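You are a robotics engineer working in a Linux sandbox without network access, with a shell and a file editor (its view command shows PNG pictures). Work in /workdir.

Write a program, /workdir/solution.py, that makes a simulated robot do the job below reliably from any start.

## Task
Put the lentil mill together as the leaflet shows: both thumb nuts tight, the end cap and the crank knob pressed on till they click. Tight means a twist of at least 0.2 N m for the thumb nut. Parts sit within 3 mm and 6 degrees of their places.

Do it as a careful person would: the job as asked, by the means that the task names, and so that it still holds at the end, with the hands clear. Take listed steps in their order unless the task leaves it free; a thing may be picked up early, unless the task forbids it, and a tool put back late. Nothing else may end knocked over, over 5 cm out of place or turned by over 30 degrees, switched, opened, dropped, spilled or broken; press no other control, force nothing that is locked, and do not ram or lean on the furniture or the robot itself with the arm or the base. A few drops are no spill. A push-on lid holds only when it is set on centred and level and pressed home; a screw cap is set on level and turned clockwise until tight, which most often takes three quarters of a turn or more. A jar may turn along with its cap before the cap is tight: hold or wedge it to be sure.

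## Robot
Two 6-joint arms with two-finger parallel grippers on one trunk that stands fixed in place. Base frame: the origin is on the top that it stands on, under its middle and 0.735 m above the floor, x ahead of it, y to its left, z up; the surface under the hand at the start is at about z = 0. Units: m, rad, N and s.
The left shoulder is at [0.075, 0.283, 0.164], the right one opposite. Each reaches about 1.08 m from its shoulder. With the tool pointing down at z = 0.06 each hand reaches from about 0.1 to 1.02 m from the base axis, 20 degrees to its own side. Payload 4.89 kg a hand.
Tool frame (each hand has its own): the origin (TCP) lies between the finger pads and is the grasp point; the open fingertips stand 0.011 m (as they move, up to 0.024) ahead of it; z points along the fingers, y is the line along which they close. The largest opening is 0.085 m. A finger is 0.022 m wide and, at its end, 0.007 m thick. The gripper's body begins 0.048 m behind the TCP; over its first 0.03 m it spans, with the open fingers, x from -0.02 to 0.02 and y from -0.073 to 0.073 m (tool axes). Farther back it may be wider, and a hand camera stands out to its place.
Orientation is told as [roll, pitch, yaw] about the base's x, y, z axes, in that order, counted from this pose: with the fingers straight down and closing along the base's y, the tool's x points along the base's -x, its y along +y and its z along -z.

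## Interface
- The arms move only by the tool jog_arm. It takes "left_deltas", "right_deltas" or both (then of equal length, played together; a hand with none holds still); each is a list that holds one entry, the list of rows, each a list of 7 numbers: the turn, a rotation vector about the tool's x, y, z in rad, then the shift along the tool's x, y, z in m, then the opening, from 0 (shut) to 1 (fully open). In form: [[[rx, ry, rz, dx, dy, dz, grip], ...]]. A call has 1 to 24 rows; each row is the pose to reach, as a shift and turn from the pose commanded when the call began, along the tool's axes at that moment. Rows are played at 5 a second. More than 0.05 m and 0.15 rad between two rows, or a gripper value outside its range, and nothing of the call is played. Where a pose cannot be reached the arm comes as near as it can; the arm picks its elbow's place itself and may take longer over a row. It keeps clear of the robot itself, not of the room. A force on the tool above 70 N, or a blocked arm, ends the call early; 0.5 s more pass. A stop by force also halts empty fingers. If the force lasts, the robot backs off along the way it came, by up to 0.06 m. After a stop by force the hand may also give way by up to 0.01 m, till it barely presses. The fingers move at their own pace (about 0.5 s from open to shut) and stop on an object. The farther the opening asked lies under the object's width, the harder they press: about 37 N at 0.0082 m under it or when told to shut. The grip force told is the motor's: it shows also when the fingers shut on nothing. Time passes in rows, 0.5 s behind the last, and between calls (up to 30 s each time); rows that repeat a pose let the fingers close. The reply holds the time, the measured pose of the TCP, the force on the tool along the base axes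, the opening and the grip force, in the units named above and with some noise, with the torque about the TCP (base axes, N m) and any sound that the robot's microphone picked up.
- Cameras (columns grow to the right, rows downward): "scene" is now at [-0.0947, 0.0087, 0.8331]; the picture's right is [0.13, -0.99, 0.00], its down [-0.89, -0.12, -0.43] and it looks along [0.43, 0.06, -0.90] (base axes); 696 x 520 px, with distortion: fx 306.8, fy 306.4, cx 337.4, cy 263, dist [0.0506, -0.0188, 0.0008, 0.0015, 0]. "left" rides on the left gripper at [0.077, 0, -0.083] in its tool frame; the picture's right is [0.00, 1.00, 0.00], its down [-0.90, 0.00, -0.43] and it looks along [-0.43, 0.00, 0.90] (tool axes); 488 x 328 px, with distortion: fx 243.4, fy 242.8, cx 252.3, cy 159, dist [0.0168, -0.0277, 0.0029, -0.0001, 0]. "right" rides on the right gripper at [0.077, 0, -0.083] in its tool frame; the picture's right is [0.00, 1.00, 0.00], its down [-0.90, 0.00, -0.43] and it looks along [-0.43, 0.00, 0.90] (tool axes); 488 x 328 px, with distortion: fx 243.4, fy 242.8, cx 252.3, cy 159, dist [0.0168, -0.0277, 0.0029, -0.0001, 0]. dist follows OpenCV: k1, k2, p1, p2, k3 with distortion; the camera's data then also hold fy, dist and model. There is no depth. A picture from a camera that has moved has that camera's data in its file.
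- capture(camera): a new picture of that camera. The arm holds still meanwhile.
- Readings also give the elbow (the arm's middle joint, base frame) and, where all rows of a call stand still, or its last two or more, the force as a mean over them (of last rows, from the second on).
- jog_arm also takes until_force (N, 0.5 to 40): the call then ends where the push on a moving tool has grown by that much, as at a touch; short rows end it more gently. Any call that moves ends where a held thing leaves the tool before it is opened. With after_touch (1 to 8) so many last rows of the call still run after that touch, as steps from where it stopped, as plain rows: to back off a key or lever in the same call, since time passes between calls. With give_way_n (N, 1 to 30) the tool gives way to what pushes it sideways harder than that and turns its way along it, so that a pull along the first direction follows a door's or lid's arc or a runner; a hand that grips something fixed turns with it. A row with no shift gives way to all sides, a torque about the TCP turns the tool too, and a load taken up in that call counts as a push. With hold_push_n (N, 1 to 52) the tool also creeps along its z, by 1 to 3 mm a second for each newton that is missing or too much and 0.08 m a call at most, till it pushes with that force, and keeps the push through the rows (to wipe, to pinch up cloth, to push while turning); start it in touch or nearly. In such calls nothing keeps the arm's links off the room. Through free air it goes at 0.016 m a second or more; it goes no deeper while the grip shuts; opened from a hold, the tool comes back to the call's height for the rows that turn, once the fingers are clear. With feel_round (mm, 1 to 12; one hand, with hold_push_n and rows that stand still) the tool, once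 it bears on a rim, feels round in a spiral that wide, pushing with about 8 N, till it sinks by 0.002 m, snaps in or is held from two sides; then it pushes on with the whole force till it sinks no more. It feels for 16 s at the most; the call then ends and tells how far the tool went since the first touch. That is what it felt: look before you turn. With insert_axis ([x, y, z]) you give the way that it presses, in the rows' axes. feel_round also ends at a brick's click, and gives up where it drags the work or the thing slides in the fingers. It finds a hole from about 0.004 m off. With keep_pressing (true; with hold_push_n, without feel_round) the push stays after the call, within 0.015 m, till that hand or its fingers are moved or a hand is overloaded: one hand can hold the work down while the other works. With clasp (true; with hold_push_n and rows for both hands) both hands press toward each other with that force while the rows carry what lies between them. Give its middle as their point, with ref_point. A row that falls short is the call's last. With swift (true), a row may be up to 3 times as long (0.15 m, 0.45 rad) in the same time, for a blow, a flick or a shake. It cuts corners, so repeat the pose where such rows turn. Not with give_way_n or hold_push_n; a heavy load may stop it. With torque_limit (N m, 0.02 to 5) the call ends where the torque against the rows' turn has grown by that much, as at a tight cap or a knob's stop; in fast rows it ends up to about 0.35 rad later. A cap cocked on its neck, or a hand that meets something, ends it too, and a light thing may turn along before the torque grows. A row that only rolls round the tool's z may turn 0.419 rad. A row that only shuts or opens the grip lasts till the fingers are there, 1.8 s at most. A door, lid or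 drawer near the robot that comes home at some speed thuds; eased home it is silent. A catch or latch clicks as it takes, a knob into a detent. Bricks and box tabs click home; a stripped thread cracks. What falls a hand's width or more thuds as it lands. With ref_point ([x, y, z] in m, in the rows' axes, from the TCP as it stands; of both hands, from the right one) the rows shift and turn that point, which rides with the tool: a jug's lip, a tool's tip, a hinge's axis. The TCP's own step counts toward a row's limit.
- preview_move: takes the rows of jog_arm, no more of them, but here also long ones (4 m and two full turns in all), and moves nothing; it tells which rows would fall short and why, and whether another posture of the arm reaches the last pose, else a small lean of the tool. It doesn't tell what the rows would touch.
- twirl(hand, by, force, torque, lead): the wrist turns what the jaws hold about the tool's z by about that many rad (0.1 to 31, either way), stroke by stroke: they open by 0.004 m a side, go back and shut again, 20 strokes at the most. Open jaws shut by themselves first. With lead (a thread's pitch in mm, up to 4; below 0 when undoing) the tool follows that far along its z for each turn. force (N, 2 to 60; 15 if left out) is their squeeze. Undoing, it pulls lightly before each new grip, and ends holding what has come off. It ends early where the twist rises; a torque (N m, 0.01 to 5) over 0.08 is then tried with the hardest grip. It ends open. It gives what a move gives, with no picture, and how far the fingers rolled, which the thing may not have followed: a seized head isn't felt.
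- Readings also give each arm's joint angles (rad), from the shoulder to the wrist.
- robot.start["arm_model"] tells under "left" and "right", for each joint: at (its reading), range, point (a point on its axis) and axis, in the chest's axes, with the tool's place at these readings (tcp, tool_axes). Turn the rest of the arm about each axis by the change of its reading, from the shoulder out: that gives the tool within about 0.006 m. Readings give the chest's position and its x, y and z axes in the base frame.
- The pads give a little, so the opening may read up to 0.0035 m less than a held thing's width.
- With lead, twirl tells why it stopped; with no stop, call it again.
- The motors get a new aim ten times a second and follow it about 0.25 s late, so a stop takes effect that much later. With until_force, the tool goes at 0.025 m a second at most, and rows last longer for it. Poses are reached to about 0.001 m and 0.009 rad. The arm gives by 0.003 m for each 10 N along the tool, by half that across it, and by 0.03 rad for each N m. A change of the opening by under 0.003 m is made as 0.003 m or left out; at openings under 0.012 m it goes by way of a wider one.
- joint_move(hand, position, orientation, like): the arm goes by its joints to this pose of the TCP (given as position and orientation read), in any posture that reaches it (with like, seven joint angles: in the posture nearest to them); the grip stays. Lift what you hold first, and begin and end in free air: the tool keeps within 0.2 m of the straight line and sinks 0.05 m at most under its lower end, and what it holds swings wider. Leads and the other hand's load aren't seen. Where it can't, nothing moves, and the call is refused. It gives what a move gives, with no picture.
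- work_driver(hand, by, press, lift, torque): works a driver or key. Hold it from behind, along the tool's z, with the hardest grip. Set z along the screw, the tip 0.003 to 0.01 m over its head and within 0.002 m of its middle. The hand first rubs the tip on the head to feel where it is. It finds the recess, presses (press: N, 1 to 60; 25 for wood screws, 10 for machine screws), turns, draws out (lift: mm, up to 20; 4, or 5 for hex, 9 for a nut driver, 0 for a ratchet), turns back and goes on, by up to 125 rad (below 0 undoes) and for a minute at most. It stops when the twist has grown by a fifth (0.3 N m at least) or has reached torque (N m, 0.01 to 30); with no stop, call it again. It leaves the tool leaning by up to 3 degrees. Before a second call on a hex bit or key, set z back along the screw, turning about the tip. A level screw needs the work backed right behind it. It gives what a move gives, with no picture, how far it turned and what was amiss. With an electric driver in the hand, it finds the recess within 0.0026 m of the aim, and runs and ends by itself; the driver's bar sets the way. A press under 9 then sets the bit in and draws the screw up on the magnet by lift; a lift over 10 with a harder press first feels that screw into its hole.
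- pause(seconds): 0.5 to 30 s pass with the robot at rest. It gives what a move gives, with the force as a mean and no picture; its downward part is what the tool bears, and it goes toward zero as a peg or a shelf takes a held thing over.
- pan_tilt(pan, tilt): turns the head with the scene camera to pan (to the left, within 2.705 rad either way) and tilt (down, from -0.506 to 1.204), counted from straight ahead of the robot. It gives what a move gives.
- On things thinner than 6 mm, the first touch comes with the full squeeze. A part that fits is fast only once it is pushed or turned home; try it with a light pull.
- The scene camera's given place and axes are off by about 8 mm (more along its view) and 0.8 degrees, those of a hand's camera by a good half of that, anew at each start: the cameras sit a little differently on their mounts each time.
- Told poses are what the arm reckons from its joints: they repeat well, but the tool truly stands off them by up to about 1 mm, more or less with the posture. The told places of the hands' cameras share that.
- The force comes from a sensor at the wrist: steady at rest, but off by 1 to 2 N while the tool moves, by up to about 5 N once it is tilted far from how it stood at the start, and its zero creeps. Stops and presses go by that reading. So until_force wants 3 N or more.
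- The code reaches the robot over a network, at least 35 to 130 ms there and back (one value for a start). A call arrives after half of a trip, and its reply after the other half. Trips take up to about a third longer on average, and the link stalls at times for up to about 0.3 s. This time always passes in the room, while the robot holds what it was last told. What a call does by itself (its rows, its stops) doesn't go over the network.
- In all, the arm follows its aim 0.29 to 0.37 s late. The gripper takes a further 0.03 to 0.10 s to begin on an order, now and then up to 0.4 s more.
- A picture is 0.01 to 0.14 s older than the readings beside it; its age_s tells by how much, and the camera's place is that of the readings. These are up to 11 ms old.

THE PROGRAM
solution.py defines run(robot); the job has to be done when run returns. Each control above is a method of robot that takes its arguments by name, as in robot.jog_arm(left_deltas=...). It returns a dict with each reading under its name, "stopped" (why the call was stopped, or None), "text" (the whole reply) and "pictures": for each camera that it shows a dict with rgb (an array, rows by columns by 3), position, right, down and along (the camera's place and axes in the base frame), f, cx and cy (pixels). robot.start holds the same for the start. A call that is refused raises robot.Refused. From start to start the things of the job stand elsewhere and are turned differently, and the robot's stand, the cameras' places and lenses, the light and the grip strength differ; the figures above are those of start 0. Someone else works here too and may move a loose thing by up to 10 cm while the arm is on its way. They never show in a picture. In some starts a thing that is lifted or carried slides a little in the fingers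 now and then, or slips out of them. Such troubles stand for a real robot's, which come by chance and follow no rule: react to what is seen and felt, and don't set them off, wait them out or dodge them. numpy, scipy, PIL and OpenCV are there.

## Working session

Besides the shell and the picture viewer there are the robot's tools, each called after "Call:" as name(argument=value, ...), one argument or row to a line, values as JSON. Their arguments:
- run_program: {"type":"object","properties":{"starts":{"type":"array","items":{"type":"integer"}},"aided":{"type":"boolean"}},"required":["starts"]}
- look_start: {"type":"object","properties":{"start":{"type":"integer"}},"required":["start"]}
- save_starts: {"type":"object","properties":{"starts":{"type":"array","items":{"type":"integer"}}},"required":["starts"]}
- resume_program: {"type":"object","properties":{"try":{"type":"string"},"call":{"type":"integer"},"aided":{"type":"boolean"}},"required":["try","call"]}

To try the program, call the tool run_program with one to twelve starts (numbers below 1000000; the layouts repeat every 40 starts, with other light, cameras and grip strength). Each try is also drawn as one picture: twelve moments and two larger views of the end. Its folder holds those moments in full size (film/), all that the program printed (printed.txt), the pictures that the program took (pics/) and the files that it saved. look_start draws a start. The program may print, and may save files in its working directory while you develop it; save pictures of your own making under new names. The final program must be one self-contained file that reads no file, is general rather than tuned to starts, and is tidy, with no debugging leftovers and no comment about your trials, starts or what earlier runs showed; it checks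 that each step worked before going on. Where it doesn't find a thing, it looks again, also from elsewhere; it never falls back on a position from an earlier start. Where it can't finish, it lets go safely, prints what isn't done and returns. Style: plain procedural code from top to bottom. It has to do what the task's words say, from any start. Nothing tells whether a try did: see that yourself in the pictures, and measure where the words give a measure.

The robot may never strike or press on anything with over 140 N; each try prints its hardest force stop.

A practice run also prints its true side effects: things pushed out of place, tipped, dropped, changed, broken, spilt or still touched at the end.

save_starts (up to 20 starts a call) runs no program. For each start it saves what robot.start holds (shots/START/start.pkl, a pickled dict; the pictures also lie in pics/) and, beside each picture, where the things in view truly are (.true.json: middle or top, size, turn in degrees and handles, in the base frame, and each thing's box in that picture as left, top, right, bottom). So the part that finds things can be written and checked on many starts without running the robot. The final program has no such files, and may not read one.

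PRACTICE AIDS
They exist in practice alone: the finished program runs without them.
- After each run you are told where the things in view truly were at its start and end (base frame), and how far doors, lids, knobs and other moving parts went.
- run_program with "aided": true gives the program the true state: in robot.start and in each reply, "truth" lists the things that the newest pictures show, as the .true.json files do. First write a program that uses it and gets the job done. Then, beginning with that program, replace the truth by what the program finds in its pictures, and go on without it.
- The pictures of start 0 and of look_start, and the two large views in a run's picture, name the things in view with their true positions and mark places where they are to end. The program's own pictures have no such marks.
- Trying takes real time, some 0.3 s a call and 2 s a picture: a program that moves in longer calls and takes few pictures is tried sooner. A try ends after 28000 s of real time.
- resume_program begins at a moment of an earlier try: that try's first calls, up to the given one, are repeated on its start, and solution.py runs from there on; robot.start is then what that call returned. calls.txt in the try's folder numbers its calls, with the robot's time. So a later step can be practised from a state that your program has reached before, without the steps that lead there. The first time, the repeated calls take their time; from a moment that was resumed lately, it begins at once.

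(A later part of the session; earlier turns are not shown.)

```bash
cd /workdir && cat dev/20_arm.py dev/25_world.py dev/30_move.py
```

```text
# ---------------------------------------------------------------------------------------------
# The arms: kinematics and clearance. The left arm is the mirror image of the right one.
# ---------------------------------------------------------------------------------------------

SHOULDER = np.array([0.06, -0.42, 0.164])
UPPER_ARM, FOREARM, WRIST, SIDE_STEP, HAND_LENGTH = 0.425, 0.392, 0.1, 0.134, 0.242
JOINT_LOW = np.array([-2.0, -1.5, 0.35, -1.0, 0.25, -2.95])
JOINT_HIGH = np.array([2.0, 1.8, 2.8, 4.6, 2.85, 2.95])
MIRROR = np.diag([1.0, -1.0, 1.0, 1.0])
FULL_OPENING = 0.085


def mirrored(hand, poses):
    return MIRROR @ poses @ MIRROR if hand == "left" else poses


def link_frames(hand, joints):
    """The frames of turret, upper arm, forearm, wrist and tool for rows of joint angles."""
    turret = shift(*SHOULDER) @ turn("z", joints[:, 0])
    upper = turret @ turn("y", joints[:, 1])
    fore = upper @ shift(z=UPPER_ARM) @ turn("y", joints[:, 2])
    wrist = fore @ shift(0, SIDE_STEP, FOREARM) @ turn("y", -joints[:, 3])
    tool = (wrist @ shift(x=WRIST) @ turn("x", math.pi / 2 - joints[:, 4]) @ DOWN
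            @ turn("z", joints[:, 5]) @ shift(z=HAND_LENGTH))
    return [mirrored(hand, frame) for frame in (turret, upper, fore, wrist, tool)]


def joints_for(hand, poses):
    """Joint angles (elbow up, wrist unflipped) for tool poses, and which of them are in range."""
    poses = mirrored(hand, poses)
    centre = poses[:, :3, 3] - HAND_LENGTH * poses[:, :3, 2] - SHOULDER
    radius = np.maximum(np.hypot(centre[:, 0], centre[:, 1]), 1e-6)
    pan = np.arctan2(centre[:, 1], centre[:, 0]) - np.arcsin(np.minimum(1, SIDE_STEP / radius))
    local = turn("z", -pan) @ poses @ DOWN
    pitch = np.arctan2(local[:, 0, 2], local[:, 2, 2])
    sway = np.arcsin(np.clip(-local[:, 1, 2], -1, 1))
    spin = -np.arctan2(local[:, 1, 0], local[:, 1, 1])
    out = np.sqrt(np.maximum(radius ** 2 - SIDE_STEP ** 2, 0)) - WRIST * np.cos(pitch)
    up = centre[:, 2] + WRIST * np.sin(pitch)
    bend = (out ** 2 + up ** 2 - UPPER_ARM ** 2 - FOREARM ** 2) / (2 * UPPER_ARM * FOREARM)
    elbow = np.arccos(np.clip(bend, -1, 1))
    lift = np.arctan2(out, up) - np.arctan2(FOREARM * np.sin(elbow), UPPER_ARM + FOREARM * np.cos(elbow))
    joints = np.stack([pan, lift, elbow, lift + elbow - pitch, math.pi / 2 - sway, spin], axis=1)
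    fits = (radius > SIDE_STEP + 0.02) & np.all((joints > JOINT_LOW) & (joints < JOINT_HIGH), axis=1)
    return joints, fits


def beads(start, end, radius, count):
    """A row of spheres (x, y, z, radius), given in mm."""
    return np.c_[np.linspace(start, end, count), np.full(count, radius)] * MM


# Spheres round the turret, the upper arm, the forearm, the wrist and the last joint.
LINK_SPHERES = [
    np.vstack([beads((0, 0, -140), (0, 0, -140), 78, 1), beads((0, 0, -90), (0, 0, 25), 66, 4),
               beads((0, 60, 0), (0, 160, 0), 68, 3)]),
    np.vstack([beads((0, 138, 70), (0, 138, 360), 58, 7), beads((0, 155, 425), (0, 0, 425), 68, 4)]),
    np.vstack([beads((0, 7, 70), (0, 7, 340), 46, 8), beads((0, -20, 392), (0, 60, 392), 46, 3)]),
    beads((-25, 0, 0), (50, 0, 0), 46, 3),
    beads((0, 0, -265), (0, 0, -165), 45, 4),
]
MAST_SPHERES = np.vstack([beads((0, 0, 30), (0, 0, 30), 58, 1), beads((65, 0, 95), (-70, 0, 95), 42, 4),
                          beads((5, 0, 130), (-110, 0, 800), 34, 20), beads((-110, 0, 830), (-110, 0, 830), 90, 1)])


def fingertip(opening):
    """How far the fingertips stand ahead of the tool's origin at this opening."""
    swing = 0.0377 - (FULL_OPENING - opening) / 2
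    return math.sqrt(0.0572 ** 2 - swing ** 2) - 0.0325


def hand_spheres(opening):
    """Spheres round the gripper and its camera, in the tool's frame."""
    pad, tip = opening / 2 / MM, fingertip(opening) / MM
    shut = 1 - opening / FULL_OPENING
    finger = [beads((x, pad + 3.5, tip - 3.5), (x, pad + 3.5, tip - 31), 3.6, 5) for x in (-7.5, 0, 7.5)]
    finger += [beads((-11, pad + y, tip), (11, pad + y, tip), 0, 2) for y in (0, 7)]
    finger += [beads((x, pad + 8, tip - 12), (x, pad + 8, tip - 36), 6.5, 3) for x in (-5, 5)]
    finger += [beads((x, pad + 10, tip - 50), (x, 16, -64), 11, 4) for x in (-8, 8)]
    finger += [beads((0, pad + 22, tip - 52), (0, 58 - 6 * shut, -82 + 20 * shut), 12, 4)]
    finger = np.vstack(finger)
    body = [beads((0, -18, -68), (0, 18, -68), 21, 3), beads((0, -24, -92), (0, 24, -92), 22, 2),
            beads((0, 0, -128), (0, 0, -128), 42, 1), beads((24, -12, -110), (24, 12, -110), 16, 2),
            beads((-42, -8, -100), (-42, 8, -100), 22, 2), beads((80, -9, -98), (80, 9, -98), 19, 2),
            beads((45, 0, -118), (62, 0, -108), 11, 2)]
    return np.vstack([finger, finger * [1, -1, 1, 1], *body])


def placed(frames, spheres):
    """The spheres as they lie for each of the frames."""
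    centres = spheres[:, :3] @ frames[:, :3, :3].transpose(0, 2, 1) + frames[:, None, :3, 3]
    return np.concatenate([centres, np.broadcast_to(spheres[:, 3:], centres.shape[:2] + (1,))], axis=2)


def arm_spheres(hand, joints):
    side = [1, -1 if hand == "left" else 1, 1, 1]
    return [placed(frame, spheres * side) for frame, spheres in zip(link_frames(hand, joints), LINK_SPHERES)]


def sphere_gap(first, second):
    """The least gap between two sets of spheres, for each row of the first."""
    a, b = first[..., :3], second[..., :3]
    square = (a * a).sum(-1)[:, :, None] + (b * b).sum(-1)[:, None, :] - 2 * a @ b.transpose(0, 2, 1)
    return (np.sqrt(np.maximum(square, 0)) - first[:, :, None, 3] - second[:, None, :, 3]).min(axis=(1, 2))


def robot_gap(hand, joints, poses):
    """How far the arm stays from itself, from the mast and from the other arm."""
    turret, upper, fore, wrist, last = arm_spheres(hand, joints)
    gripper = placed(poses, hand_spheres(FULL_OPENING)[COARSE_HAND])
    far_end = np.concatenate([wrist, last, gripper], axis=1)
    other = other_hand(hand)
    others = [*arm_spheres(other, joint_angles(other)[None]),
              placed(tool_pose(other)[None], hand_spheres(FULL_OPENING)[COARSE_HAND])]
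    moving = np.concatenate([upper, fore, far_end], axis=1)
    return np.min([sphere_gap(far_end, np.concatenate([turret, upper], axis=1)) - 0.024,
                   sphere_gap(gripper, fore) - 0.028,
                   sphere_gap(moving, MAST_SPHERES[None]),
                   sphere_gap(moving, np.concatenate(others, axis=1)) - 0.03], axis=0)


COARSE_HAND = hand_spheres(FULL_OPENING)[:, 3] > 0.005


# ---------------------------------------------------------------------------------------------
# Clearance from the room and from the things on the table
# ---------------------------------------------------------------------------------------------

TABLE_WIDTH, BACK_WALL = 1.38, 0.76


def bound_gap(points, half, is_round):
    """The distance of points from a box or an upright cylinder that is centred on the origin."""
    if is_round:
        outside = np.stack([np.hypot(points[..., 0], points[..., 1]) - half[0], np.abs(points[..., 2]) - half[2]], -1)
    else:
        outside = np.abs(points) - half
    return np.linalg.norm(np.maximum(outside, 0), axis=-1) + np.minimum(outside.max(axis=-1), 0)


def thing_gap(spheres, name, pose):
    """The least gap between each row of spheres and one thing, told exactly up to 5 cm."""
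    shape = model_of(name)
    points = apply(inverse(pose), spheres[..., :3])
    near = np.linalg.norm(points - shape.middle, axis=-1) - spheres[..., 3] < shape.radius + 0.05
    gap = np.full(near.shape, 0.05)
    if near.any():
        points, radii = points[near], spheres[..., 3][near]
        gaps = []
        for bound, planes in zip(shape.bounds, np.split(shape.planes, shape.plane_starts[1:])):
            rough = bound_gap(points - bound[0], *bound[1:]) - radii
            close = rough < (0.05 if len(planes) < 9 else 0.006)
            exact = (points[close] @ planes[:, :3].T + planes[:, 3]).max(axis=1) - radii[close]
            rough[close] = np.maximum(rough[close], exact)
            gaps.append(rough)
        gap[near] = np.min(gaps, axis=0)
    return gap.min(axis=1)


def room_gap(spheres, skip=()):
    """The least gap between each row of spheres and the table, the walls and the things."""
    x, y, z, radius = np.moveaxis(spheres, -1, 0)
    walls = np.minimum(BACK_WALL - x, now.table_middle + TABLE_WIDTH / 2 + 0.01 - y)
    gaps = [(np.minimum(z, walls) - radius).min(axis=1)]
    gaps += [thing_gap(spheres, name, pose) for name, pose in now.things.items() if name not in skip]
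    if not now.surveyed:
        gaps.append(thing_gap(spheres, "clutter", np.eye(4)))
    return np.min(gaps, axis=0)


def load_spheres(name):
    """Points all over a part, as spheres without a radius."""
    shape = model_of(name)
    points = shape.points[::max(1, len(shape.points) // 120)]
    return np.c_[points, np.zeros(len(points))]


def arm_gap(hand, poses, skip=()):
    """How much room the arm behind the gripper has to spare at each pose; -1 if out of reach."""
    joints, fits = joints_for(hand, poses)
    gap = np.full(len(poses), -1.0)
    if fits.any():
        links = np.concatenate(arm_spheres(hand, joints[fits])[1:], axis=1)
        gap[fits] = np.minimum(robot_gap(hand, joints[fits], poses[fits]), room_gap(links, skip) - 0.015)
    return gap


def hand_gap(poses, opening, skip=()):
    return room_gap(placed(poses, hand_spheres(opening)), skip)


def gaps_at(hand, poses):
    """For each pose, the least gap of the hand with its load, and the room that the arm has to spare."""
    load = now.load[hand]
    skip = [load.name] if load else []
    gap = hand_gap(poses, load.width if load else now.opening[hand], skip)
    if load:
        gap = np.minimum(gap, room_gap(placed(poses @ load.in_hand, load_spheres(load.name)), skip))
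    return np.c_[gap, arm_gap(hand, poses, skip)]


def is_free(hand, pose, gap=0.012):
    return (gaps_at(hand, pose[None]) > [gap, 0.002]).all()


# ---------------------------------------------------------------------------------------------
# Moving
# ---------------------------------------------------------------------------------------------

def other_hand(hand):
    return "left" if hand == "right" else "right"


def tool_pose(hand):
    pose = shift(*now.reading[hand + "_position"])
    pose[:3, :3] = Rotation.from_euler("xyz", now.reading[hand + "_orientation"]).as_matrix()
    return pose @ DOWN


def joint_angles(hand):
    return np.delete(now.reading[hand + "_joint angles"], 2)


def record(reply):
    now.reading.update(reply)
    now.heard += str(reply.get("heard") or "")
    for hand, load in now.load.items():
        if load:
            now.things[load.name] = tool_pose(hand) @ load.in_hand
    return reply


def force_on(hand):
    return np.array(now.reading[hand + "_force"])


def play(hand, steps, **options):
    """Plays steps from the commanded pose, kept in now.aim; tells whether an asked limit ended them."""
    rows = [[*map(float, step), now.opening[hand] / FULL_OPENING] for step in steps]
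    stopped = record(now.robot.jog_arm(**{hand + "_deltas": [rows]}, **options))["stopped"]
    now.aim[hand] = tool_pose(hand) if stopped else now.aim[hand] @ nudge(steps[-1])
    now.parked.discard(hand)
    if stopped and not (options and any(word in stopped for word in ("asked", "torque", "twist"))):
        raise Failed(f"the {hand} arm stopped: {stopped}")
    return bool(stopped)


def jog(hand, poses, **options):
    return play(hand, [step_between(now.aim[hand], pose) for pose in poses], **options)


def set_grip(hand, opening):
    now.opening[hand] = opening
    jog(hand, [now.aim[hand]])


def feel_to(hand, goal, force, pace=0.002):
    """Goes straight towards a pose, by pace a row, and tells whether a push stopped the hand."""
    path = straight(now.aim[hand], goal, pace)[1:]
    return any(jog(hand, part, until_force=force) for part in np.array_split(path, math.ceil(len(path) / 24)))


def follow(hand, path, speed=1.0):
    """Moves along a finely spaced path, starting and stopping softly."""
    steps = np.array([step_between(a, b) for a, b in zip(path, path[1:])])
    joint_steps = np.abs(np.diff(joints_for(hand, path)[0], axis=0)).max(axis=1)
    cost = np.max([np.linalg.norm(steps[:, 3:], axis=1) / 0.04, np.linalg.norm(steps[:, :3], axis=1) / 0.12,
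                   np.minimum(joint_steps, 0.3) / 0.2], axis=0) / speed
    clock = np.r_[0, np.cumsum(cost + 1e-9)]
    legs = math.ceil(clock[-1] / 19)
    for leg in range(legs):
        span = clock[-1] / legs
        count = math.ceil(span) + 2
        pace = np.minimum(1, np.minimum(np.arange(1, count + 1), np.arange(count, 0, -1)) / 2.0)
        moments = span * (leg + np.cumsum(pace) / pace.sum())
        where = np.interp(moments, clock, np.arange(len(clock)))
        whole = np.minimum(where.astype(int), len(steps) - 1)
        poses = [path[k] @ nudge(steps[k] * share) for k, share in zip(whole, where - whole)]
        jog(hand, poses + poses[-1:])
    error = step_between(now.aim[hand], tool_pose(hand))
    if np.linalg.norm(error[3:]) > 0.008:
        now.aim[hand] = tool_pose(hand)
        raise Failed(f"the {hand} arm fell short")
    now.aim[hand] = now.aim[hand] @ nudge(0.3 * error)


def go_straight(hand, goal, speed=1.0):
    follow(hand, straight(now.aim[hand], goal), speed)


def by_joints(hand, start, end):
    """The tool's poses while all joints run evenly from one pose to the other."""
    first, last = joints_for(hand, np.array([start, end]))[0]
    count = max(1, math.ceil(np.abs(last - first).max() / 0.035))
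    return link_frames(hand, np.linspace(first, last, count + 1))[-1]


def raised(pose, height):
    return shift(z=max(0.0, height - pose[2, 3])) @ pose


def routes(hand, start, goal):
    """Ways from start to goal, the plain ones first."""
    yield straight(start, goal)
    yield by_joints(hand, start, goal)
    for back in (0.0, 0.04):
        leave, arrive = start @ shift(z=-back), goal @ shift(z=-back)
        for height in (0.08, 0.13, 0.18, 0.23, 0.28, 0.34):
            up, over = raised(leave, height), raised(arrive, height)
            for middle in (by_joints(hand, up, over), straight(up, over)):
                yield np.concatenate([straight(start, leave), straight(leave, up), middle,
                                      straight(over, arrive), straight(arrive, goal)])
    chance = np.random.default_rng(0)
    for _ in range(120):
        leave, arrive = [raised(pose @ shift(z=-chance.uniform(0, 0.08)), chance.uniform(0.03, 0.3))
                         for pose in (start, goal)]
        joints = joints_for(hand, np.array([leave, arrive]))[0]
        mix = chance.uniform(0, 1, 6)
        via = link_frames(hand, (mix * joints[0] + (1 - mix) * joints[1] + chance.normal(0, 0.3, 6))[None])[-1][0]
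        via = raised(via, 0.15)
        yield np.concatenate([straight(start, leave), by_joints(hand, leave, via), by_joints(hand, via, arrive),
                              straight(arrive, goal)])


def is_clear(hand, path, ends):
    """Whether a path keeps its distance; near its ends it need only be as clear as they are."""
    joints, fits = joints_for(hand, path)
    if not fits[2:].all() or np.abs(np.diff(joints, axis=0)).max() > 0.3:
        return False
    way = np.r_[0, np.cumsum(np.abs(np.diff(joints, axis=0)).max(axis=1))][:, None]
    need = np.minimum(ends[0] + 0.08 * np.maximum(0, way - 0.1), ends[1] + 0.08 * np.maximum(0, way[-1] - way - 0.1))
    need = np.minimum(need - 0.002, [0.018, 0.0])
    return all((gaps_at(hand, path[k::5]) >= need[k::5]).all() for k in (0, 2, 4, 1, 3) if k < len(path))


def way_to(hand, goal):
    """A path to the pose that touches nothing, or None."""
    start = tool_pose(hand)
    ends = gaps_at(hand, np.array([start, goal]))
    ends[0, 1] = max(ends[0, 1], -0.03)
    if ends[1].min() < 0:
        return None
    return next((path for path in routes(hand, start, goal) if is_clear(hand, path, ends)), None)


def travel(hand, *goals):
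    """Takes the hand to the first of the poses to which there is a clear way."""
    for goal in goals:
        if (path := way_to(hand, goal)) is not None:
            return follow(hand, path, 0.8 if now.load[hand] else 1.0)
    raise Failed(f"there is no clear way for the {hand} arm")


def park(hand):
    """Takes an arm out to its own side, clear of the mill."""
    side = 1 if hand == "left" else -1
    places = [shift(x, now.table_middle + side * out, z) @ DOWN for out in (0.45, 0.4, 0.35, 0.3, 0.25, 0.2)
              for x, z in ((0.42, 0.33), (0.55, 0.33), (0.55, 0.45))]
    if hand not in now.parked:
        travel(hand, *[place for place in places if (gaps_at(hand, place[None]) > 0.012).all()])
        now.parked.add(hand)


def hands_for(point):
    """Gives the hands in turn, the nearer one first, each once the other is out of its way."""
    for hand in HANDS if point[1] > now.table_middle / 2 else HANDS[::-1]:
        park(other_hand(hand))
        yield hand
```

```bash
cd /workdir && cat dev/50_grasp.py dev/60_handle.py dev/45_look.py
```

```text
# ---------------------------------------------------------------------------------------------
# Choosing grasps
# ---------------------------------------------------------------------------------------------

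APPROACH = 0.045
LIFTS = [shift(z=0.012), shift(z=0.04)]


def jaw_opening(width):
    return min(FULL_OPENING, width + 0.014)


@functools.cache
def grasps_of(kind):
    """All ways to hold a kind of part. A grasp's tool is the tool's pose in the part's frame.

    Its cost grows as the pads cover less of the part's sides.
    """
    grasps = []
    for number, spot in enumerate(MODELS[kind].grips):
        u, v = np.meshgrid(*(np.linspace(-half, half, 15) for half in spot.half))
        touches = np.c_[u.ravel(), np.zeros(u.size), v.ravel()]
        tip = fingertip(spot.width)
        spheres = [hand_spheres(spot.width), hand_spheres(jaw_opening(spot.width))]
        for tilt, depth, aside in itertools.product(range(-165, 181, 15), (1, 2.5, 4, 6, 9, 13), (-6, 0, 6)):
            local = turn("y", math.radians(tilt)) @ DOWN @ shift(x=aside * MM, z=depth * MM - tip)
            on_pad = apply(inverse(local), touches)
            on_pad = on_pad[(np.abs(on_pad[:, 0]) < 0.0095) & (on_pad[:, 2] < tip - 0.0005) & (on_pad[:, 2] > tip - 0.03)]
            reach = 3.5 * np.linalg.norm(on_pad.std(axis=0)) if len(on_pad) > 1 else 0
            if reach < 0.004:
                continue
            tools = shift(*spot.centre) @ turn("z", spot.turns) @ local
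            free = np.min([thing_gap(placed(tools @ shift(z=-back), spheres[back > 0]), kind, np.eye(4))
                           for back in (0, 0.001, 0.015)], axis=0) > -0.0008
            cost = 0.012 / min(reach, 0.016) + abs(on_pad[:, 0].mean()) / 0.015 + number
            grasps += [SimpleNamespace(tool=tool, width=spot.width, cost=cost) for tool in tools[free]]
    return grasps


def clearance_cost(hand, name, poses, widths, moves):
    """What it costs to close or open the hand at these poses; infinite where it does not fit.

    The empty hand comes and goes along its own axis; with the part it makes the moves.
    """
    cost = np.full(len(poses), np.inf)
    for width in np.unique(widths):
        keep = np.flatnonzero(widths == width)
        least = np.full(len(keep), np.inf)
        stations = [(np.eye(4), back, jaw_opening(width)) for back in (0, 0.015, APPROACH)]
        for move, back, opening in [(np.eye(4), 0, width), *stations, *[(move, 0, width) for move in moves]]:
            trial = move @ poses[keep] @ shift(z=-back)
            least = np.minimum(least, hand_gap(trial, opening, [name]))
            good = least > 0.0012
            if back == APPROACH or opening == width:
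                good[good] = arm_gap(hand, trial[good], [name]) > 0.004
            keep, least = keep[good], least[good]
            if not len(keep):
                break
        cost[keep] = 0.001 / np.minimum(least, 0.004)
    return cost


def posture_cost(hand, poses):
    """Low for a tool that points down with the wrist in mid range; infinite if it is in the table."""
    joints, fits = joints_for(hand, poses)
    spheres = hand_spheres(0.01)[::3]
    above = (poses[:, 2, :3] @ spheres[:, :3].T + poses[:, 2, 3:] - spheres[:, 3]).min(axis=1) > -0.004
    cost = 0.5 * (1 + poses[:, 2, 2]) + 0.08 * joints[:, 5] ** 2 + 0.3 * (joints[:, 4] - math.pi / 2) ** 2
    return np.where(fits & above & (poses[:, 2, 2] < 0.1), cost, np.inf)


def choose_grasp(hand, name, goals, moves):
    """The best grasp that takes a part from where it is to one of the goals, with that goal, or None.

    The moves are changes of pose, in the base frame, that the part must be free to make from its goal.
    """
    grasps = grasps_of(kind_of(name))
    tools = np.array([grasp.tool for grasp in grasps])
    widths = np.array([grasp.width for grasp in grasps])
    picks = now.things[name] @ tools
    own = np.array([grasp.cost for grasp in grasps]) + posture_cost(hand, picks) + 2 * whim(len(grasps))
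    usable = np.flatnonzero(np.isfinite(own))
    own[usable] += clearance_cost(hand, name, picks[usable], widths[usable], LIFTS)
    usable = np.flatnonzero(np.isfinite(own))
    if not len(usable):
        return None
    costs = own[usable] + np.array([posture_cost(hand, goal @ tools[usable]) for goal in goals])
    order = np.argsort(costs, axis=None)[:min(np.isfinite(costs).sum(), 30000)]
    best, least = None, np.inf
    for first in range(0, len(order), 300):
        which, column = np.unravel_index(order[first:first + 300], costs.shape)
        numbers, cost = usable[column], costs[which, column]
        if least < cost[0] + 0.35:
            break
        cost += clearance_cost(hand, name, goals[which] @ tools[numbers], widths[numbers], moves)
        if cost.min() < least:
            best, least = (grasps[numbers[cost.argmin()]], goals[which[cost.argmin()]]), cost.min()
    return best


# ---------------------------------------------------------------------------------------------
# Picking up, setting aside and fetching
# ---------------------------------------------------------------------------------------------

def holds(hand, width):
    return abs(now.reading[hand + "_gripper_width"] + 0.0012 - width) < 0.0035


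def back_off(hand, width):
    """Opens the fingers from a thing of this width and draws them back."""
    now.load[hand] = None
    set_grip(hand, jaw_opening(width))
    go_straight(hand, tool_pose(hand) @ shift(z=-APPROACH), 0.5)


def close_in(hand, goal, width):
    """Moves the open fingers round a thing of this width and shuts them on it."""
    go_straight(hand, goal @ shift(z=-0.03))
    if not feel_to(hand, goal, 6, 0.004):
        set_grip(hand, 0.0)
        log("grip", now.reading[hand + "_gripper_width"], now.reading[hand + "_gripper_force"])
        if holds(hand, width):
            return
    back_off(hand, width)
    raise Failed("the fingers did not get their hold")


def pick(hand, name, grasp, views):
    """Takes a part up, after a last look at it from just above."""
    travel(hand, now.things[name] @ grasp.tool @ shift(z=-APPROACH))
    set_grip(hand, jaw_opening(grasp.width))
    view = take_view(hand)
    pose, _ = settled(name, now.things[name], [*views, view])
    share = refine(name, pose, [view], [0.02, 0.02, 0.02, 0.0005, 0.0005, 0.0005], (2, 1.5))[1]
    log("pregrasp", name, share, step_between(now.things[name], pose) * 1000, "tool", grasp.tool[:3, 2], grasp.cost)
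    if share < 0.2 and shows(view, apply(pose, model_of(name).inside)).mean() > 0.6:
        raise Failed(f"the {name} is no longer where it was")
    now.things[name] = pose
    close_in(hand, pose @ grasp.tool, grasp.width)
    now.load[hand] = SimpleNamespace(name=name, in_hand=inverse(grasp.tool), width=grasp.width, way_out=None)
    go_straight(hand, LIFTS[-1] @ tool_pose(hand), 0.4)


def carrying(hand, pose):
    """The pose of the tool at which the part in it has this one."""
    return pose @ inverse(now.load[hand].in_hand)


def in_front_of_slot(points, margin):
    x, y, _ = apply(inverse(now.things["body"]), points).T
    return (np.abs(x) < 0.05 + margin) & (-0.19 - margin < y) & (y < 0)


def free_spots(name):
    """A few level places with much room round them, well apart, as poses."""
    reach = model_of(name).radius + 0.015
    points = floor_grid(np.arange(0.2, 0.47, 0.02), now.table_middle + np.arange(-0.42, 0.43, 0.02))
    cost = np.where(in_front_of_slot(points, reach), np.inf, np.linalg.norm(points - middle_of(name), axis=1))
    spheres = np.c_[points + [0, 0, 0.03], np.full(len(points), 0.08)][:, None]
    room = np.full(len(points), 0.13)
    for other, pose in now.things.items():
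        if kind_of(other) == "board":
            outside = (np.abs(apply(inverse(pose), points)) - model_of(other).bounds[0][1])[:, :2].max(axis=1)
            points[outside < 0, 2] = 0.01
            cost[np.abs(outside) < reach] = np.inf
        elif other != name:
            room = np.minimum(room, thing_gap(spheres, other, pose) + 0.08)
    cost += np.where(room > reach, 12 * (0.13 - room), np.inf) + np.abs(points[:, 0] - 0.34) + whim(len(points))
    spots = []
    while len(spots) < 4 and np.isfinite(cost.min()):
        spots.append(shift(*points[cost.argmin()]))
        cost[np.linalg.norm(points - spots[-1][:3, 3], axis=1) < 0.1] = np.inf
    return spots


def places_for(name):
    """Gives sets of poses in which a part can be left for later, those nearest to upright first."""
    shape, spots = model_of(name), free_spots(name)
    rests = sorted(shape.rests, key=lean)
    if name == "spindle":
        rests = rests[1:]
        if "holder" in now.things:
            yield now.things["holder"] @ turn("z", np.radians(np.arange(0, 360, 15)))
    for rest, spot in itertools.product(rests, spots):
        variants = alike(name, rest)[::1 if lean(rest) > 0.1 else shape.symmetry]
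        yield np.concatenate([spot @ turn("z", angle) @ variants for angle in np.radians(np.arange(0, 360, 30))])


def set_down(hand, pose):
    """Brings the part in a hand to a pose on the table and lets go of it."""
    tool = carrying(hand, pose)
    travel(hand, LIFTS[-1] @ tool)
    go_straight(hand, shift(z=0.018) @ tool, 0.5)
    feel_to(hand, shift(z=-0.004) @ tool, 3, 0.0012)
    jog(hand, [shift(z=0.0006) @ now.aim[hand]])
    back_off(hand, now.load[hand].width)


def set_aside(name, views):
    """Moves a part to a free place, as nearly upright as can be; tells whether there was a way."""
    for hand in hands_for(middle_of(name)):
        for goals in places_for(name):
            if plan := choose_grasp(hand, name, goals, LIFTS):
                log("aside", name, hand, plan[1][:3, 3], lean(now.things[name]), lean(plan[1]))
                pick(hand, name, plan[0], views)
                set_down(hand, plan[1])
                return True
    return False


def put_back(hand):
    """Gets rid of the part in a hand: on a free place if it can, else straight below."""
    load = now.load[hand]
    if load.way_out is not None:
        feel_to(hand, load.way_out, 20, 0.004)
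        load.way_out = None
    for goals in places_for(load.name):
        tools = carrying(hand, goals)
        cost = posture_cost(hand, tools) + clearance_cost(hand, load.name, tools, np.full(len(tools), load.width), LIFTS)
        if np.isfinite(cost.min()) and way_to(hand, LIFTS[-1] @ tools[cost.argmin()]) is not None:
            return set_down(hand, goals[cost.argmin()])
    feel_to(hand, shift(z=-middle_of(load.name)[2]) @ now.aim[hand], 4, 0.003)
    back_off(hand, load.width)


def loose_parts():
    return [name for name in SEATS if name in now.things and name not in now.seated]


def fetch(name, seat, moves):
    """Picks a part up in such a way that it can go to a seat, moving it or its neighbours first if need be.

    Seat and moves are told in the body's frame. Gives the hand, and the seat as the part will lie in it.
    """
    for _ in range(5):
        views, body = inspect(name), now.things["body"]
        for hand in hands_for(middle_of(name)):
            if plan := choose_grasp(hand, name, alike(name, body @ seat), body @ moves @ inverse(body)):
                pick(hand, name, plan[0], views)
                return hand, inverse(body) @ plan[1]
        neighbours = sorted(loose_parts(), key=lambda other: np.linalg.norm(middle_of(other) - middle_of(name)))
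        if not any(set_aside(other, views if other == name else inspect(other)) for other in neighbours[:3]):
            break
    raise Failed(f"there is no way to take hold of the {name}")


# ---------------------------------------------------------------------------------------------
# Looking with the hand cameras
# ---------------------------------------------------------------------------------------------

def view_poses(point, azimuths, tilt, distance):
    """Tool poses whose camera looks at a point, leaning back from straight down by tilt."""
    return (shift(*point) @ turn("z", azimuths) @ turn("y", -tilt) @ DOWN @ shift(z=-distance)
            @ turn("z", math.pi / 2) @ inverse(CAMERA))


def look_at(hand, point, distances, tilts, cost_of=None, skip=(), opening=FULL_OPENING):
    """A picture of a point from a free place that is quick to get to and costs little, or None."""
    poses = np.concatenate([view_poses(point, np.radians(np.arange(0, 360, 15)), tilt, distance)
                            for distance in distances for tilt in tilts])
    eyes = (poses @ CAMERA)[:, :3, 3]
    joints, fits = joints_for(hand, poses)
    cost = 0.3 * np.abs(joints - joint_angles(hand)).max(axis=1) + 3 * np.linalg.norm(eyes - point, axis=1)
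    cost += whim(len(cost)) + (cost_of(unit(eyes - point), joints) if cost_of else 0)
    usable = (pose for pose in poses[np.argsort(np.where(fits, cost, np.inf))[:fits.sum()]]
              if not behind_things(np.array([point]), (pose @ CAMERA)[:3, 3], skip)[0]
              and is_free(hand, pose) and hand_gap(pose[None], opening)[0] > 0.012)
    for pose in itertools.islice(usable, 5):
        if (path := way_to(hand, pose)) is not None:
            follow(hand, path)
            if now.opening[hand] != opening:
                set_grip(hand, opening)
            return take_view(hand)
    return None


def look(point, *options, **named):
    """A picture of a point, taken by whichever hand can."""
    for hand in hands_for(point):
        if view := look_at(hand, point, *options, **named):
            return view
    raise Failed("neither camera can get a view")


def apart_from(views, point):
    """A cost for viewing directions that is high near those of the given views."""
    taken = [unit(view.told[:3, 3] - point) for view in views]
    return lambda directions, _: sum(8 * np.maximum(0, directions @ other - 0.8) for other in taken)


def calibrate(views):
    """Finds how the cameras sit on their mounts, together with the pose of the body."""
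    shape, pose, mounts = MODELS["body"], now.things["body"], dict(now.mount)

    def mounted(values):
        return {camera: mount @ nudge(values[6 * k + 6:]) for k, (camera, mount) in enumerate(mounts.items())}

    def sightings(values):
        body, mount = moved(shape, pose, values[:6]), mounted(values)
        return [(view, shape, inverse(view.told @ mount[view.camera]) @ body) for view in views]

    errors = {camera: np.array([0.008, 0.008, 0.008, 0.004, 0.004, 0.008]) * (1 if camera in HANDS else 1.6)
              for camera in mounts}
    spread = np.concatenate([[1e-4, 1e-4, 0.03, 0.02, 0.02, 3e-4], *errors.values()])
    values, share = fit_edges(sightings, spread, (40, 20, 10, 6, 4, 3, 2, 1.5))
    now.things["body"], now.mount = moved(shape, pose, values[:6]), mounted(values)
    return share


def body_views(hand):
    """Pictures of the body with the wrist turned well apart."""
    top = apply(now.things["body"], [0, 0, 0.06])
    views = [look_at(hand, top, [distance, distance + 0.025, distance + 0.05], [tilt - 0.15, tilt],
                     lambda _, joints: 2 * np.abs(joints[:, 5] - spin), skip=["body", *now.seated])
             for spin, tilt, distance in ((-1.6, 0.3, 0.22), (0, 0.75, 0.25), (1.6, 0.3, 0.22))]
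    return [view for view in views if view]


def settled(name, pose, views):
    """The pose of a loose part in the views, set down level if it rests on the table or a board."""
    pose, share = refine(name, pose, views, [0.1, 0.1, 0.1, 0.003, 0.003, 0.003])
    shape = model_of(name)
    rests = np.concatenate([alike(name, rest) for rest in shape.rests])
    rest = rests[(rests[:, 2, :3] @ pose[2, :3]).argmax()]
    fall = Rotation.align_vectors([[0, 0, 1]], [pose[:3, :3] @ rest[2, :3]])[0].as_rotvec()
    level = moved(shape, pose, [*fall, 0, 0, 0])
    low = apply(level, shape.corners)[:, 2].min()
    floor = 0.01 if low > 0.005 else 0.0
    if np.linalg.norm(fall) < 0.03 + 0.001 / shape.radius and abs(low - floor) < 0.003:
        level, level_share = refine(name, shift(z=floor + 0.0003 - low) @ level, views,
                                    [0.002, 0.002, 0.1, 0.002, 0.002, 0.0003], (2, 1.5))
        if level_share > share - 0.04:
            return level, level_share
    return pose, share
```

```bash
cd /workdir && cat dev/46_find.py dev/47_survey.py dev/x_lib.py dev/x_run.py tools/build.sh tools/two.sh; ps aux | grep plan.py | head
```

```text
# ---------------------------------------------------------------------------------------------
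# Finding loose parts
# ---------------------------------------------------------------------------------------------

# How readily a part lies other than upright, where that is more than for the rest.
TOPPLES = {"knob": 1.0, "sleeve": 0.9, "nut": 0.9, "cap": 0.9}


def likeness(name, pose, views):
    """How well a part at this pose agrees with the views in outline and in colour, from 0 to 1."""
    shape = model_of(name)
    share = refine(name, pose, views, [1e-4] * 6, (1.5,))[1]
    points, colours, shown = apply(pose, shape.inside), [], 0.0
    for view in views:
        camera = camera_pose(view)
        seen = points[shows(view, points) & ~behind_things(points, camera[:3, 3], [name])]
        column, row = to_pixels(view, apply(inverse(camera), seen)).round().astype(int).T
        colours += list(colour_map(view, kind_of(name))[row, column])
        local = inverse(camera) @ pose
        part, whole = (drawn(view, shape, local, numbers)[2].sum()
                       for numbers in (outline(view, shape, local, [name]), facing(shape, inverse(local)[:3, 3])))
        shown += part / (whole + 1e-9)
    low = apply(pose, shape.corners)[:, 2].min()
    likely = math.exp(-(max(0, abs(low - 0.005) - 0.006) / 0.008) ** 2) * min(1, shown / 0.7) ** 2
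    if alike(name, pose)[:, 2, 2].max() < 0.7:
        likely *= TOPPLES.get(kind_of(name), 0.7)
    return merit(share, np.mean(colours)) * likely if colours else 0.0


def fit_from(name, pose, views, reaches=(6, 4, 3, 2, 2, 1.5)):
    """Refines a guess at the pose of a loose part and gives it with its likeness."""
    views = [view for view in views if shows(view, apply(pose, model_of(name).inside)).any()]
    pose, _ = refine(name, pose, views, [0.15, 0.15, 0.15, 0.005, 0.005, 0.003], reaches)
    return pose, likeness(name, pose, views)


def polished(name, pose, score, views):
    """Tries whether a part suits the views better when it is tilted, turned, raised or upended."""
    shape = model_of(name)
    for _ in range(3):
        trials = [moved(shape, pose, [0.25 * math.cos(way), 0.25 * math.sin(way), 0, 0, 0, 0]) for way in range(6)]
        trials += [pose @ shift(z=2 * shape.middle[2]) @ turn("x", math.pi)] * (not shape.reversible)
        trials += list(pose @ turn("z", np.radians([15, 30, 45]))) * (shape.symmetry == 6)
        eye = camera_pose(views[-1])[:3, 3] - apply(pose, shape.middle)
        trials += [shift(*eye * (floor - apply(pose, shape.corners)[:, 2].min()) / eye[2]) @ pose for floor in (0, 0.01)]
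        better = max((fit_from(name, trial, views, (4, 3, 2, 1.5)) for trial in trials), key=lambda fit: fit[1])
        gain = better[1] - score
        if gain > 0:
            pose, score = better
        if gain < 0.02:
            break
    return pose, score


def best_fit(name, views, wanted, tipped=False, guesses=()):
    """The pose at which a part suits the views best, and its likeness there."""
    kind = kind_of(name)
    others = [other for other in now.things if other != name and kind_of(other) not in ("board", "holder")]
    others += ["holder"] * ("holder" in now.things and name != "spindle")
    found = [search(kind, view, covered(view, others), wanted, tipped) for view in views]
    guesses = list(guesses)
    for group in zip(*found):
        entries = sorted(itertools.chain(*group), key=lambda entry: -entry[0])
        guesses += [pose for k, (_, pose) in enumerate(entries)
                    if not any(is_same(kind, pose, other, 0.004, 0.3) for _, other in entries[:k])][:10]
    fits = [fit_from(name, pose, views) for pose in guesses]
    return polished(name, *max(fits, key=lambda fit: fit[1]), views) if fits else (None, 0.0)


def middle_of(name):
    return apply(now.things[name], model_of(name).middle)


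def on_table(point):
    return 0.0 < point[0] < BACK_WALL and abs(point[1] - now.table_middle) < TABLE_WIDTH / 2


def close_up(name, earlier=()):
    """A picture of a part from near by, and from another side than the earlier ones."""
    point, distances = middle_of(name), model_of(name).radius + np.array([0.14, 0.17, 0.21, 0.26])
    cost_of = apart_from(earlier, point)
    return look(point, distances, [0.3, 0.55, 0.8], lambda ways, joints: cost_of(ways, joints) + abs(ways[:, 2] - 0.8),
                skip=[name, "holder"])


def whereabouts(name):
    """Gives the poses where a part may be: its last one, then what pictures of the table show."""
    places = [(x, now.table_middle + y, 0) for x in (0.14, 0.31, 0.48) for y in np.arange(-0.5, 0.51, 0.2)]
    last = middle_of(name) if name in now.things else middle_of("body")
    if name in now.things and last[2] < model_of(name).radius + 0.02:
        yield now.things[name]
    for place in [(*last[:2], 0), *sorted(places, key=lambda place: np.linalg.norm(place - last))]:
        now.things.pop(name, None)
        try:
            view = look(place, [0.3, 0.35, 0.42], [0, 0.3, 0.6], lambda ways, _: -3 * ways[:, 2],
                        skip=list(now.things), opening=0.0)
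        except Failed:
            continue
        pose, score = best_fit(name, [view], on_table, tipped=True)
        log("seek", name, score)
        if score > 0.3:
            yield pose


def inspect(name):
    """Finds a loose part afresh in two close pictures, and gives them."""
    for guess in whereabouts(name):
        now.things[name], views = guess, []
        for _ in range(4):
            point = middle_of(name)
            views = [*views[-1:], close_up(name, views[-1:])]
            pose, score = best_fit(name, views, lambda spot: np.linalg.norm(spot - point) < 0.05, True, [now.things[name]])
            scores = [likeness(name, pose, [view]) for view in views]
            log("inspect", name, score, *scores, step_between(now.things[name], pose) * 1000)
            if score < 0.25:
                break
            now.things[name] = pose
            if len(views) == 2 and score > 0.35 and min(scores) > 0.25:
                now.things[name] = settled(name, pose, views)[0]
                return views
    raise Failed(f"the {name} is not to be found")


def move_mill(pose):
    """Notes a new pose of the body, and with it those of the parts on it."""
    for name in now.seated:
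        now.things[name] = pose @ inverse(now.things["body"]) @ now.things[name]
    now.things["body"] = pose


# ---------------------------------------------------------------------------------------------
# The first look round
# ---------------------------------------------------------------------------------------------

def floor_grid(xs, ys):
    return np.stack(np.meshgrid(xs, ys, [0.0]), axis=-1).reshape(-1, 3)


def table_middle(view, about):
    """How far to the left the table's middle lies: where most of what shows has the table's tint."""
    near = floor_grid(np.arange(-0.04, 0.15, 0.01), np.arange(-0.3, 0.3, 0.01))
    wood = np.median(tints(view, near[shows(view, near)]), axis=0)
    xs, ys = np.arange(-0.06, 0.74, 0.01), np.arange(-1.1, 1.1, 0.005)
    points = floor_grid(xs, ys)
    votes = np.where(np.abs(tints(view, points) - wood) @ [1, 1] < 0.17, 1, -0.3) * shows(view, points)
    fit = ndimage.uniform_filter1d(votes.reshape(len(ys), -1).mean(axis=1), round(TABLE_WIDTH / 0.005), mode="constant")
    return ys[np.where(np.abs(ys - about) < 0.12, fit, -1).argmax()]


def spot_body():
    """Finds the body roughly with the scene camera, and gives the picture that shows it."""
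    for pan in (None, 0.0, 0.4, -0.4):
        if pan is not None:
            record(now.robot.pan_tilt(pan=pan, tilt=1.1))
        scene, fits = take_view("scene"), [(None, 0.0)]
        for _, pose in search("body", scene, covered(scene, []), lambda point: 0.1 < point[0] < 0.55, count=10)[0]:
            pose = shift(z=-pose[2, 3]) @ pose
            fits.append(refine("body", pose, [scene], [1e-4, 1e-4, 0.1, 0.015, 0.015, 0.002], (8, 6, 4, 3, 2)))
        pose, share = max(fits, key=lambda fit: fit[1])
        log("body", share)
        if share > 0.35:
            move_mill(pose)
            return scene
    raise Failed("the body of the mill is not to be seen")


def table_tint(views):
    """The tint of the bare table in one camera's views: the commonest one among the warm ones."""
    points = floor_grid(np.arange(0, 0.72, 0.01), now.table_middle + np.arange(-0.66, 0.66, 0.01))
    found = np.vstack([tints(view, points[shows(view, points)]) for view in views])
    warmth = found @ [1, -1]
    return np.median(found[warmth > np.percentile(warmth, 55)], axis=0)


def find_footprints(views):
    """Finds the leaflet and the two boards: rectangles where the pictures do not show the bare table."""
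    pitch = 0.004
    xs, ys = np.arange(0, 0.76, pitch), now.table_middle + np.arange(-0.68, 0.68, pitch)
    points = floor_grid(xs, ys)
    strange = np.full((len(views), len(points)), np.inf)
    for row, view in zip(strange, views):
        seen = shows(view, points)
        row[seen] = np.abs(tints(view, points[seen]) - now.tint[view.camera]).sum(axis=1)
    strange = np.sort(strange, axis=0)[np.isfinite(strange).sum(axis=0) // 2 % len(views), np.arange(len(points))]
    strange = (np.minimum(strange / 0.25 - 1, 1) * np.isfinite(strange)).reshape(len(ys), -1)
    x, y, _ = (points - [0, now.table_middle, 0]).T.reshape(3, len(ys), -1)
    around = floor_grid(*[np.arange(-65, 66) * pitch] * 2)
    for name, place, turns in (("leaflet", (x > 0.55) & (np.abs(y) < 0.25), range(-110, -69, 2)),
                               ("board 1", y > 0.15, range(0, 180, 2)), ("board 2", y < -0.15, range(0, 180, 2))):
        shape, fits = model_of(name), []
        for angle in np.radians(turns):
            outside = (np.abs(apply(turn("z", -angle), around)) - shape.bounds[0][1])[:, :2].max(axis=1)
            kernel = np.where(outside < -0.016, 0.2, -np.sign(outside) * (outside < 0.016)).reshape(131, 131)
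            scores = np.where(place, cv2.filter2D(strange, -1, kernel, borderType=cv2.BORDER_CONSTANT), -np.inf)
            fits.append((scores.max(), shift(*points[scores.argmax()]) @ turn("z", angle) @ shift(*-shape.middle[:2])))
        pose = max(fits, key=lambda fit: fit[0])[1]
        fits = [refine(name, shift(y=y) @ pose, views, [1e-4, 1e-4, 0.05, 0.01, 0.01, 3e-4], (8, 6, 4, 3, 2))
                for y in (np.arange(-3, 4) * 0.012 if name == "leaflet" else [0])]
        now.things[name], share = max(fits, key=lambda fit: fit[1])
        log(name, share)


def find_parts(views):
    """Finds the parts in the views, the big ones first, so that they cannot be taken for small ones."""
    for name in ("hopper", "drawer", "crank", "spindle", "ring", "cone", "knob", "nut 1", "nut 2", "cap", "sleeve"):
        holders = [now.things["board 1"] @ shift(x, 0, 0.01) for x in (-0.08, 0.08)] * (name == "spindle")
        hand = "left" if name in ("drawer", "spindle", "cone", "ring") else "right"
        for seeing in ([view for view in views if view.camera == hand][:4], views):
            pose, score = best_fit(name, seeing, on_table, guesses=holders)
            if score > 0.35:
                now.things[name] = pose
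                break
        log(name, score)
        if name == "spindle" and name in now.things:
            now.things["holder"] = shift(*pose[:2, 3], 0.01)


def survey():
    """Finds the room, the body, how the cameras sit, and the parts."""
    now.things, now.mount = {}, {camera: np.eye(4) for camera in (*HANDS, "scene")}
    now.table_middle = table_middle(spot_body(), now.things["body"][1, 3])
    for hand in sorted(HANDS, key=lambda hand: -abs(tool_pose(hand)[1, 3])):
        park(hand)
    record(now.robot.pan_tilt(pan=math.atan2(now.table_middle, 0.5), tilt=1.1))
    views = [take_view("scene")]
    for hand, side in (("right", -1), ("left", 1)):
        now.tag = 'survey'  # DEV
        views += filter(None, [look_at(hand, (x, now.table_middle + side * y, 0), [0.32, 0.35], [0],
                                       lambda _, joints: abs(joints[:, 5]), skip=["body"], opening=0.0)
                               for x, y in ((0.44, 0.38), (0.25, 0.38), (0.25, 0.13), (0.44, 0.13))])
        now.tag = 'body'  # DEV
        views += body_views(hand)
        park(hand)
    if calibrate([view for view in views if shows(view, middle_of("body"))[0]]) < 0.45:
        raise Failed("the pictures of the body do not agree")
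    now.table_middle = table_middle(views[0], now.things["body"][1, 3])
    now.tint = {camera: table_tint([view for view in views if view.camera == camera]) for camera in now.mount}
    find_footprints(views)
    find_parts(views[1:])
    now.surveyed = True
    for name in SEATS:
        if name not in now.things:
            inspect(name)


import pickle,time,os
np.set_printoptions(precision=2,suppress=True,linewidth=200,legacy='1.25')
SH=[]; TR={}; CALLS=[0]
NAMES={'mill body':'body','flour drawer':'drawer','mill spindle':'spindle','grinding cone':'cone','grinding ring':'ring','mill hopper':'hopper','spacer sleeve':'sleeve','mill crank':'crank','thumb nut':'nut','spindle end cap':'cap','wooden crank knob':'knob','lentil mill leaflet':'leaflet','mill parts board':'board'}
def log(*a):
    print('[%d %.0fs]'%(CALLS[0],now.reading['clock']),*[('%.4g'%x if isinstance(x,float) else x) for x in a],flush=True)
def from_truth():
    now.things={}; cnt={}
    for i,t in enumerate(TR.values()):
        k=NAMES[t['name']]; cnt[k]=cnt.get(k,0)+1
        now.things[k+' %d'%cnt[k] if k in('nut','board') else k]=shift(*t['centre'])@turn('z',np.radians(t['yaw']))@turn('x',np.radians(t['tilt']) if t['tilt']>40 else 0)@shift(*-MODELS[k].middle)@shift(z=-0.0075 if t['size'][2]==0.025 else 0)
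class Spy:
    """counts calls, keeps pictures and truth"""
    def __init__(s,r): s.r=r; s.start=r.start; s.Refused=r.Refused
    def __getattr__(s,k):
        f=getattr(s.r,k)
        def g(**kw):
            CALLS[0]+=1; r=f(**kw)
            if k=='capture':
                cam=kw['camera']
                SH.append(dict(tag=getattr(now,'tag',''),call=CALLS[0],cam=cam,pic=r['pictures'][cam],truth=r.get('truth'),things=dict(now.things),mount=dict(now.mount),tint=dict(now.tint),middle=now.table_middle,seated=list(now.seated),load={h:l and dict(vars(l)) for h,l in now.load.items()},reading={k:v for k,v in now.reading.items() if k not in('pictures','truth','text','arm_model')}))
                pickle.dump(SH.pop(),open('shots.pks','ab'))
            elif r.get('stopped') and 'as was asked;' not in r['stopped'] or r.get('heard') or k=='twirl': print('   <%d %s>'%(CALLS[0],k),r.get('stopped'),r.get('heard'),r.get('fingers rolled'),flush=True)
            elif 0 and k!='jog_arm' or len(kw)>1 and set(kw)-{'left_deltas','right_deltas','until_force'} or 'sound' in r['text'] or 'hear' in r['text']:
                print('   <%d %s>'%(CALLS[0],k),' '.join(l for l in r['text'].splitlines() if not any(l.startswith(p) for p in('clock','left_','right_','chest','head','left joints','right joints'))).replace('the force on the tool changed by as much as was asked; the commanded pose now lies on the row\'s line, as far along as the tool got','touch')[:500],flush=True)
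            return r
        return g
def checkpoint(tag):
    pickle.dump((CALLS[0],{k:v for k,v in vars(now).items() if k not in('robot','reading')}),open(f'cp_{tag}.pkl','wb')); log('checkpoint',tag,'cpu %.0f'%time.process_time())
def restore(robot,path):
    CALLS[0],d=pickle.load(open(path,'rb')); vars(now).update(d); now.robot=Spy(robot); now.reading=dict(robot.start); now.reading.update(robot.pause(seconds=0.5)); CALLS[0]+=1
def force(h): return np.array(now.reading[h+'_force'])
def rel(name): return step_between(now.things['body']@SEATS[name],now.things[name])*1000

def init(robot): begin(Spy(robot))
_run,_persist=run,persist
def persist(step,*a):
    now.tag=tag='_'.join([step.__name__,*a]).replace(' ','')
    ok=_persist(step,*a)
    if ok: checkpoint(tag)
    return ok
def run(robot): _run(Spy(robot))
#!/bin/bash
cd /workdir; cat dev/[0-9]*.py "$@" > solution.py; python3 -m py_compile solution.py
#!/bin/bash
export OMP_NUM_THREADS=1 OPENBLAS_NUM_THREADS=1; cd /workdir; f=$1; shift
python3 $f 0 "$@" > /tmp/a.txt 2>&1 & python3 $f 1 "$@" > /tmp/b.txt 2>&1; wait; cat /tmp/a.txt /tmp/b.txt
agent     5394  0.0  0.0   4320  2672 ?        S    10:21   0:00 grep plan.py
```

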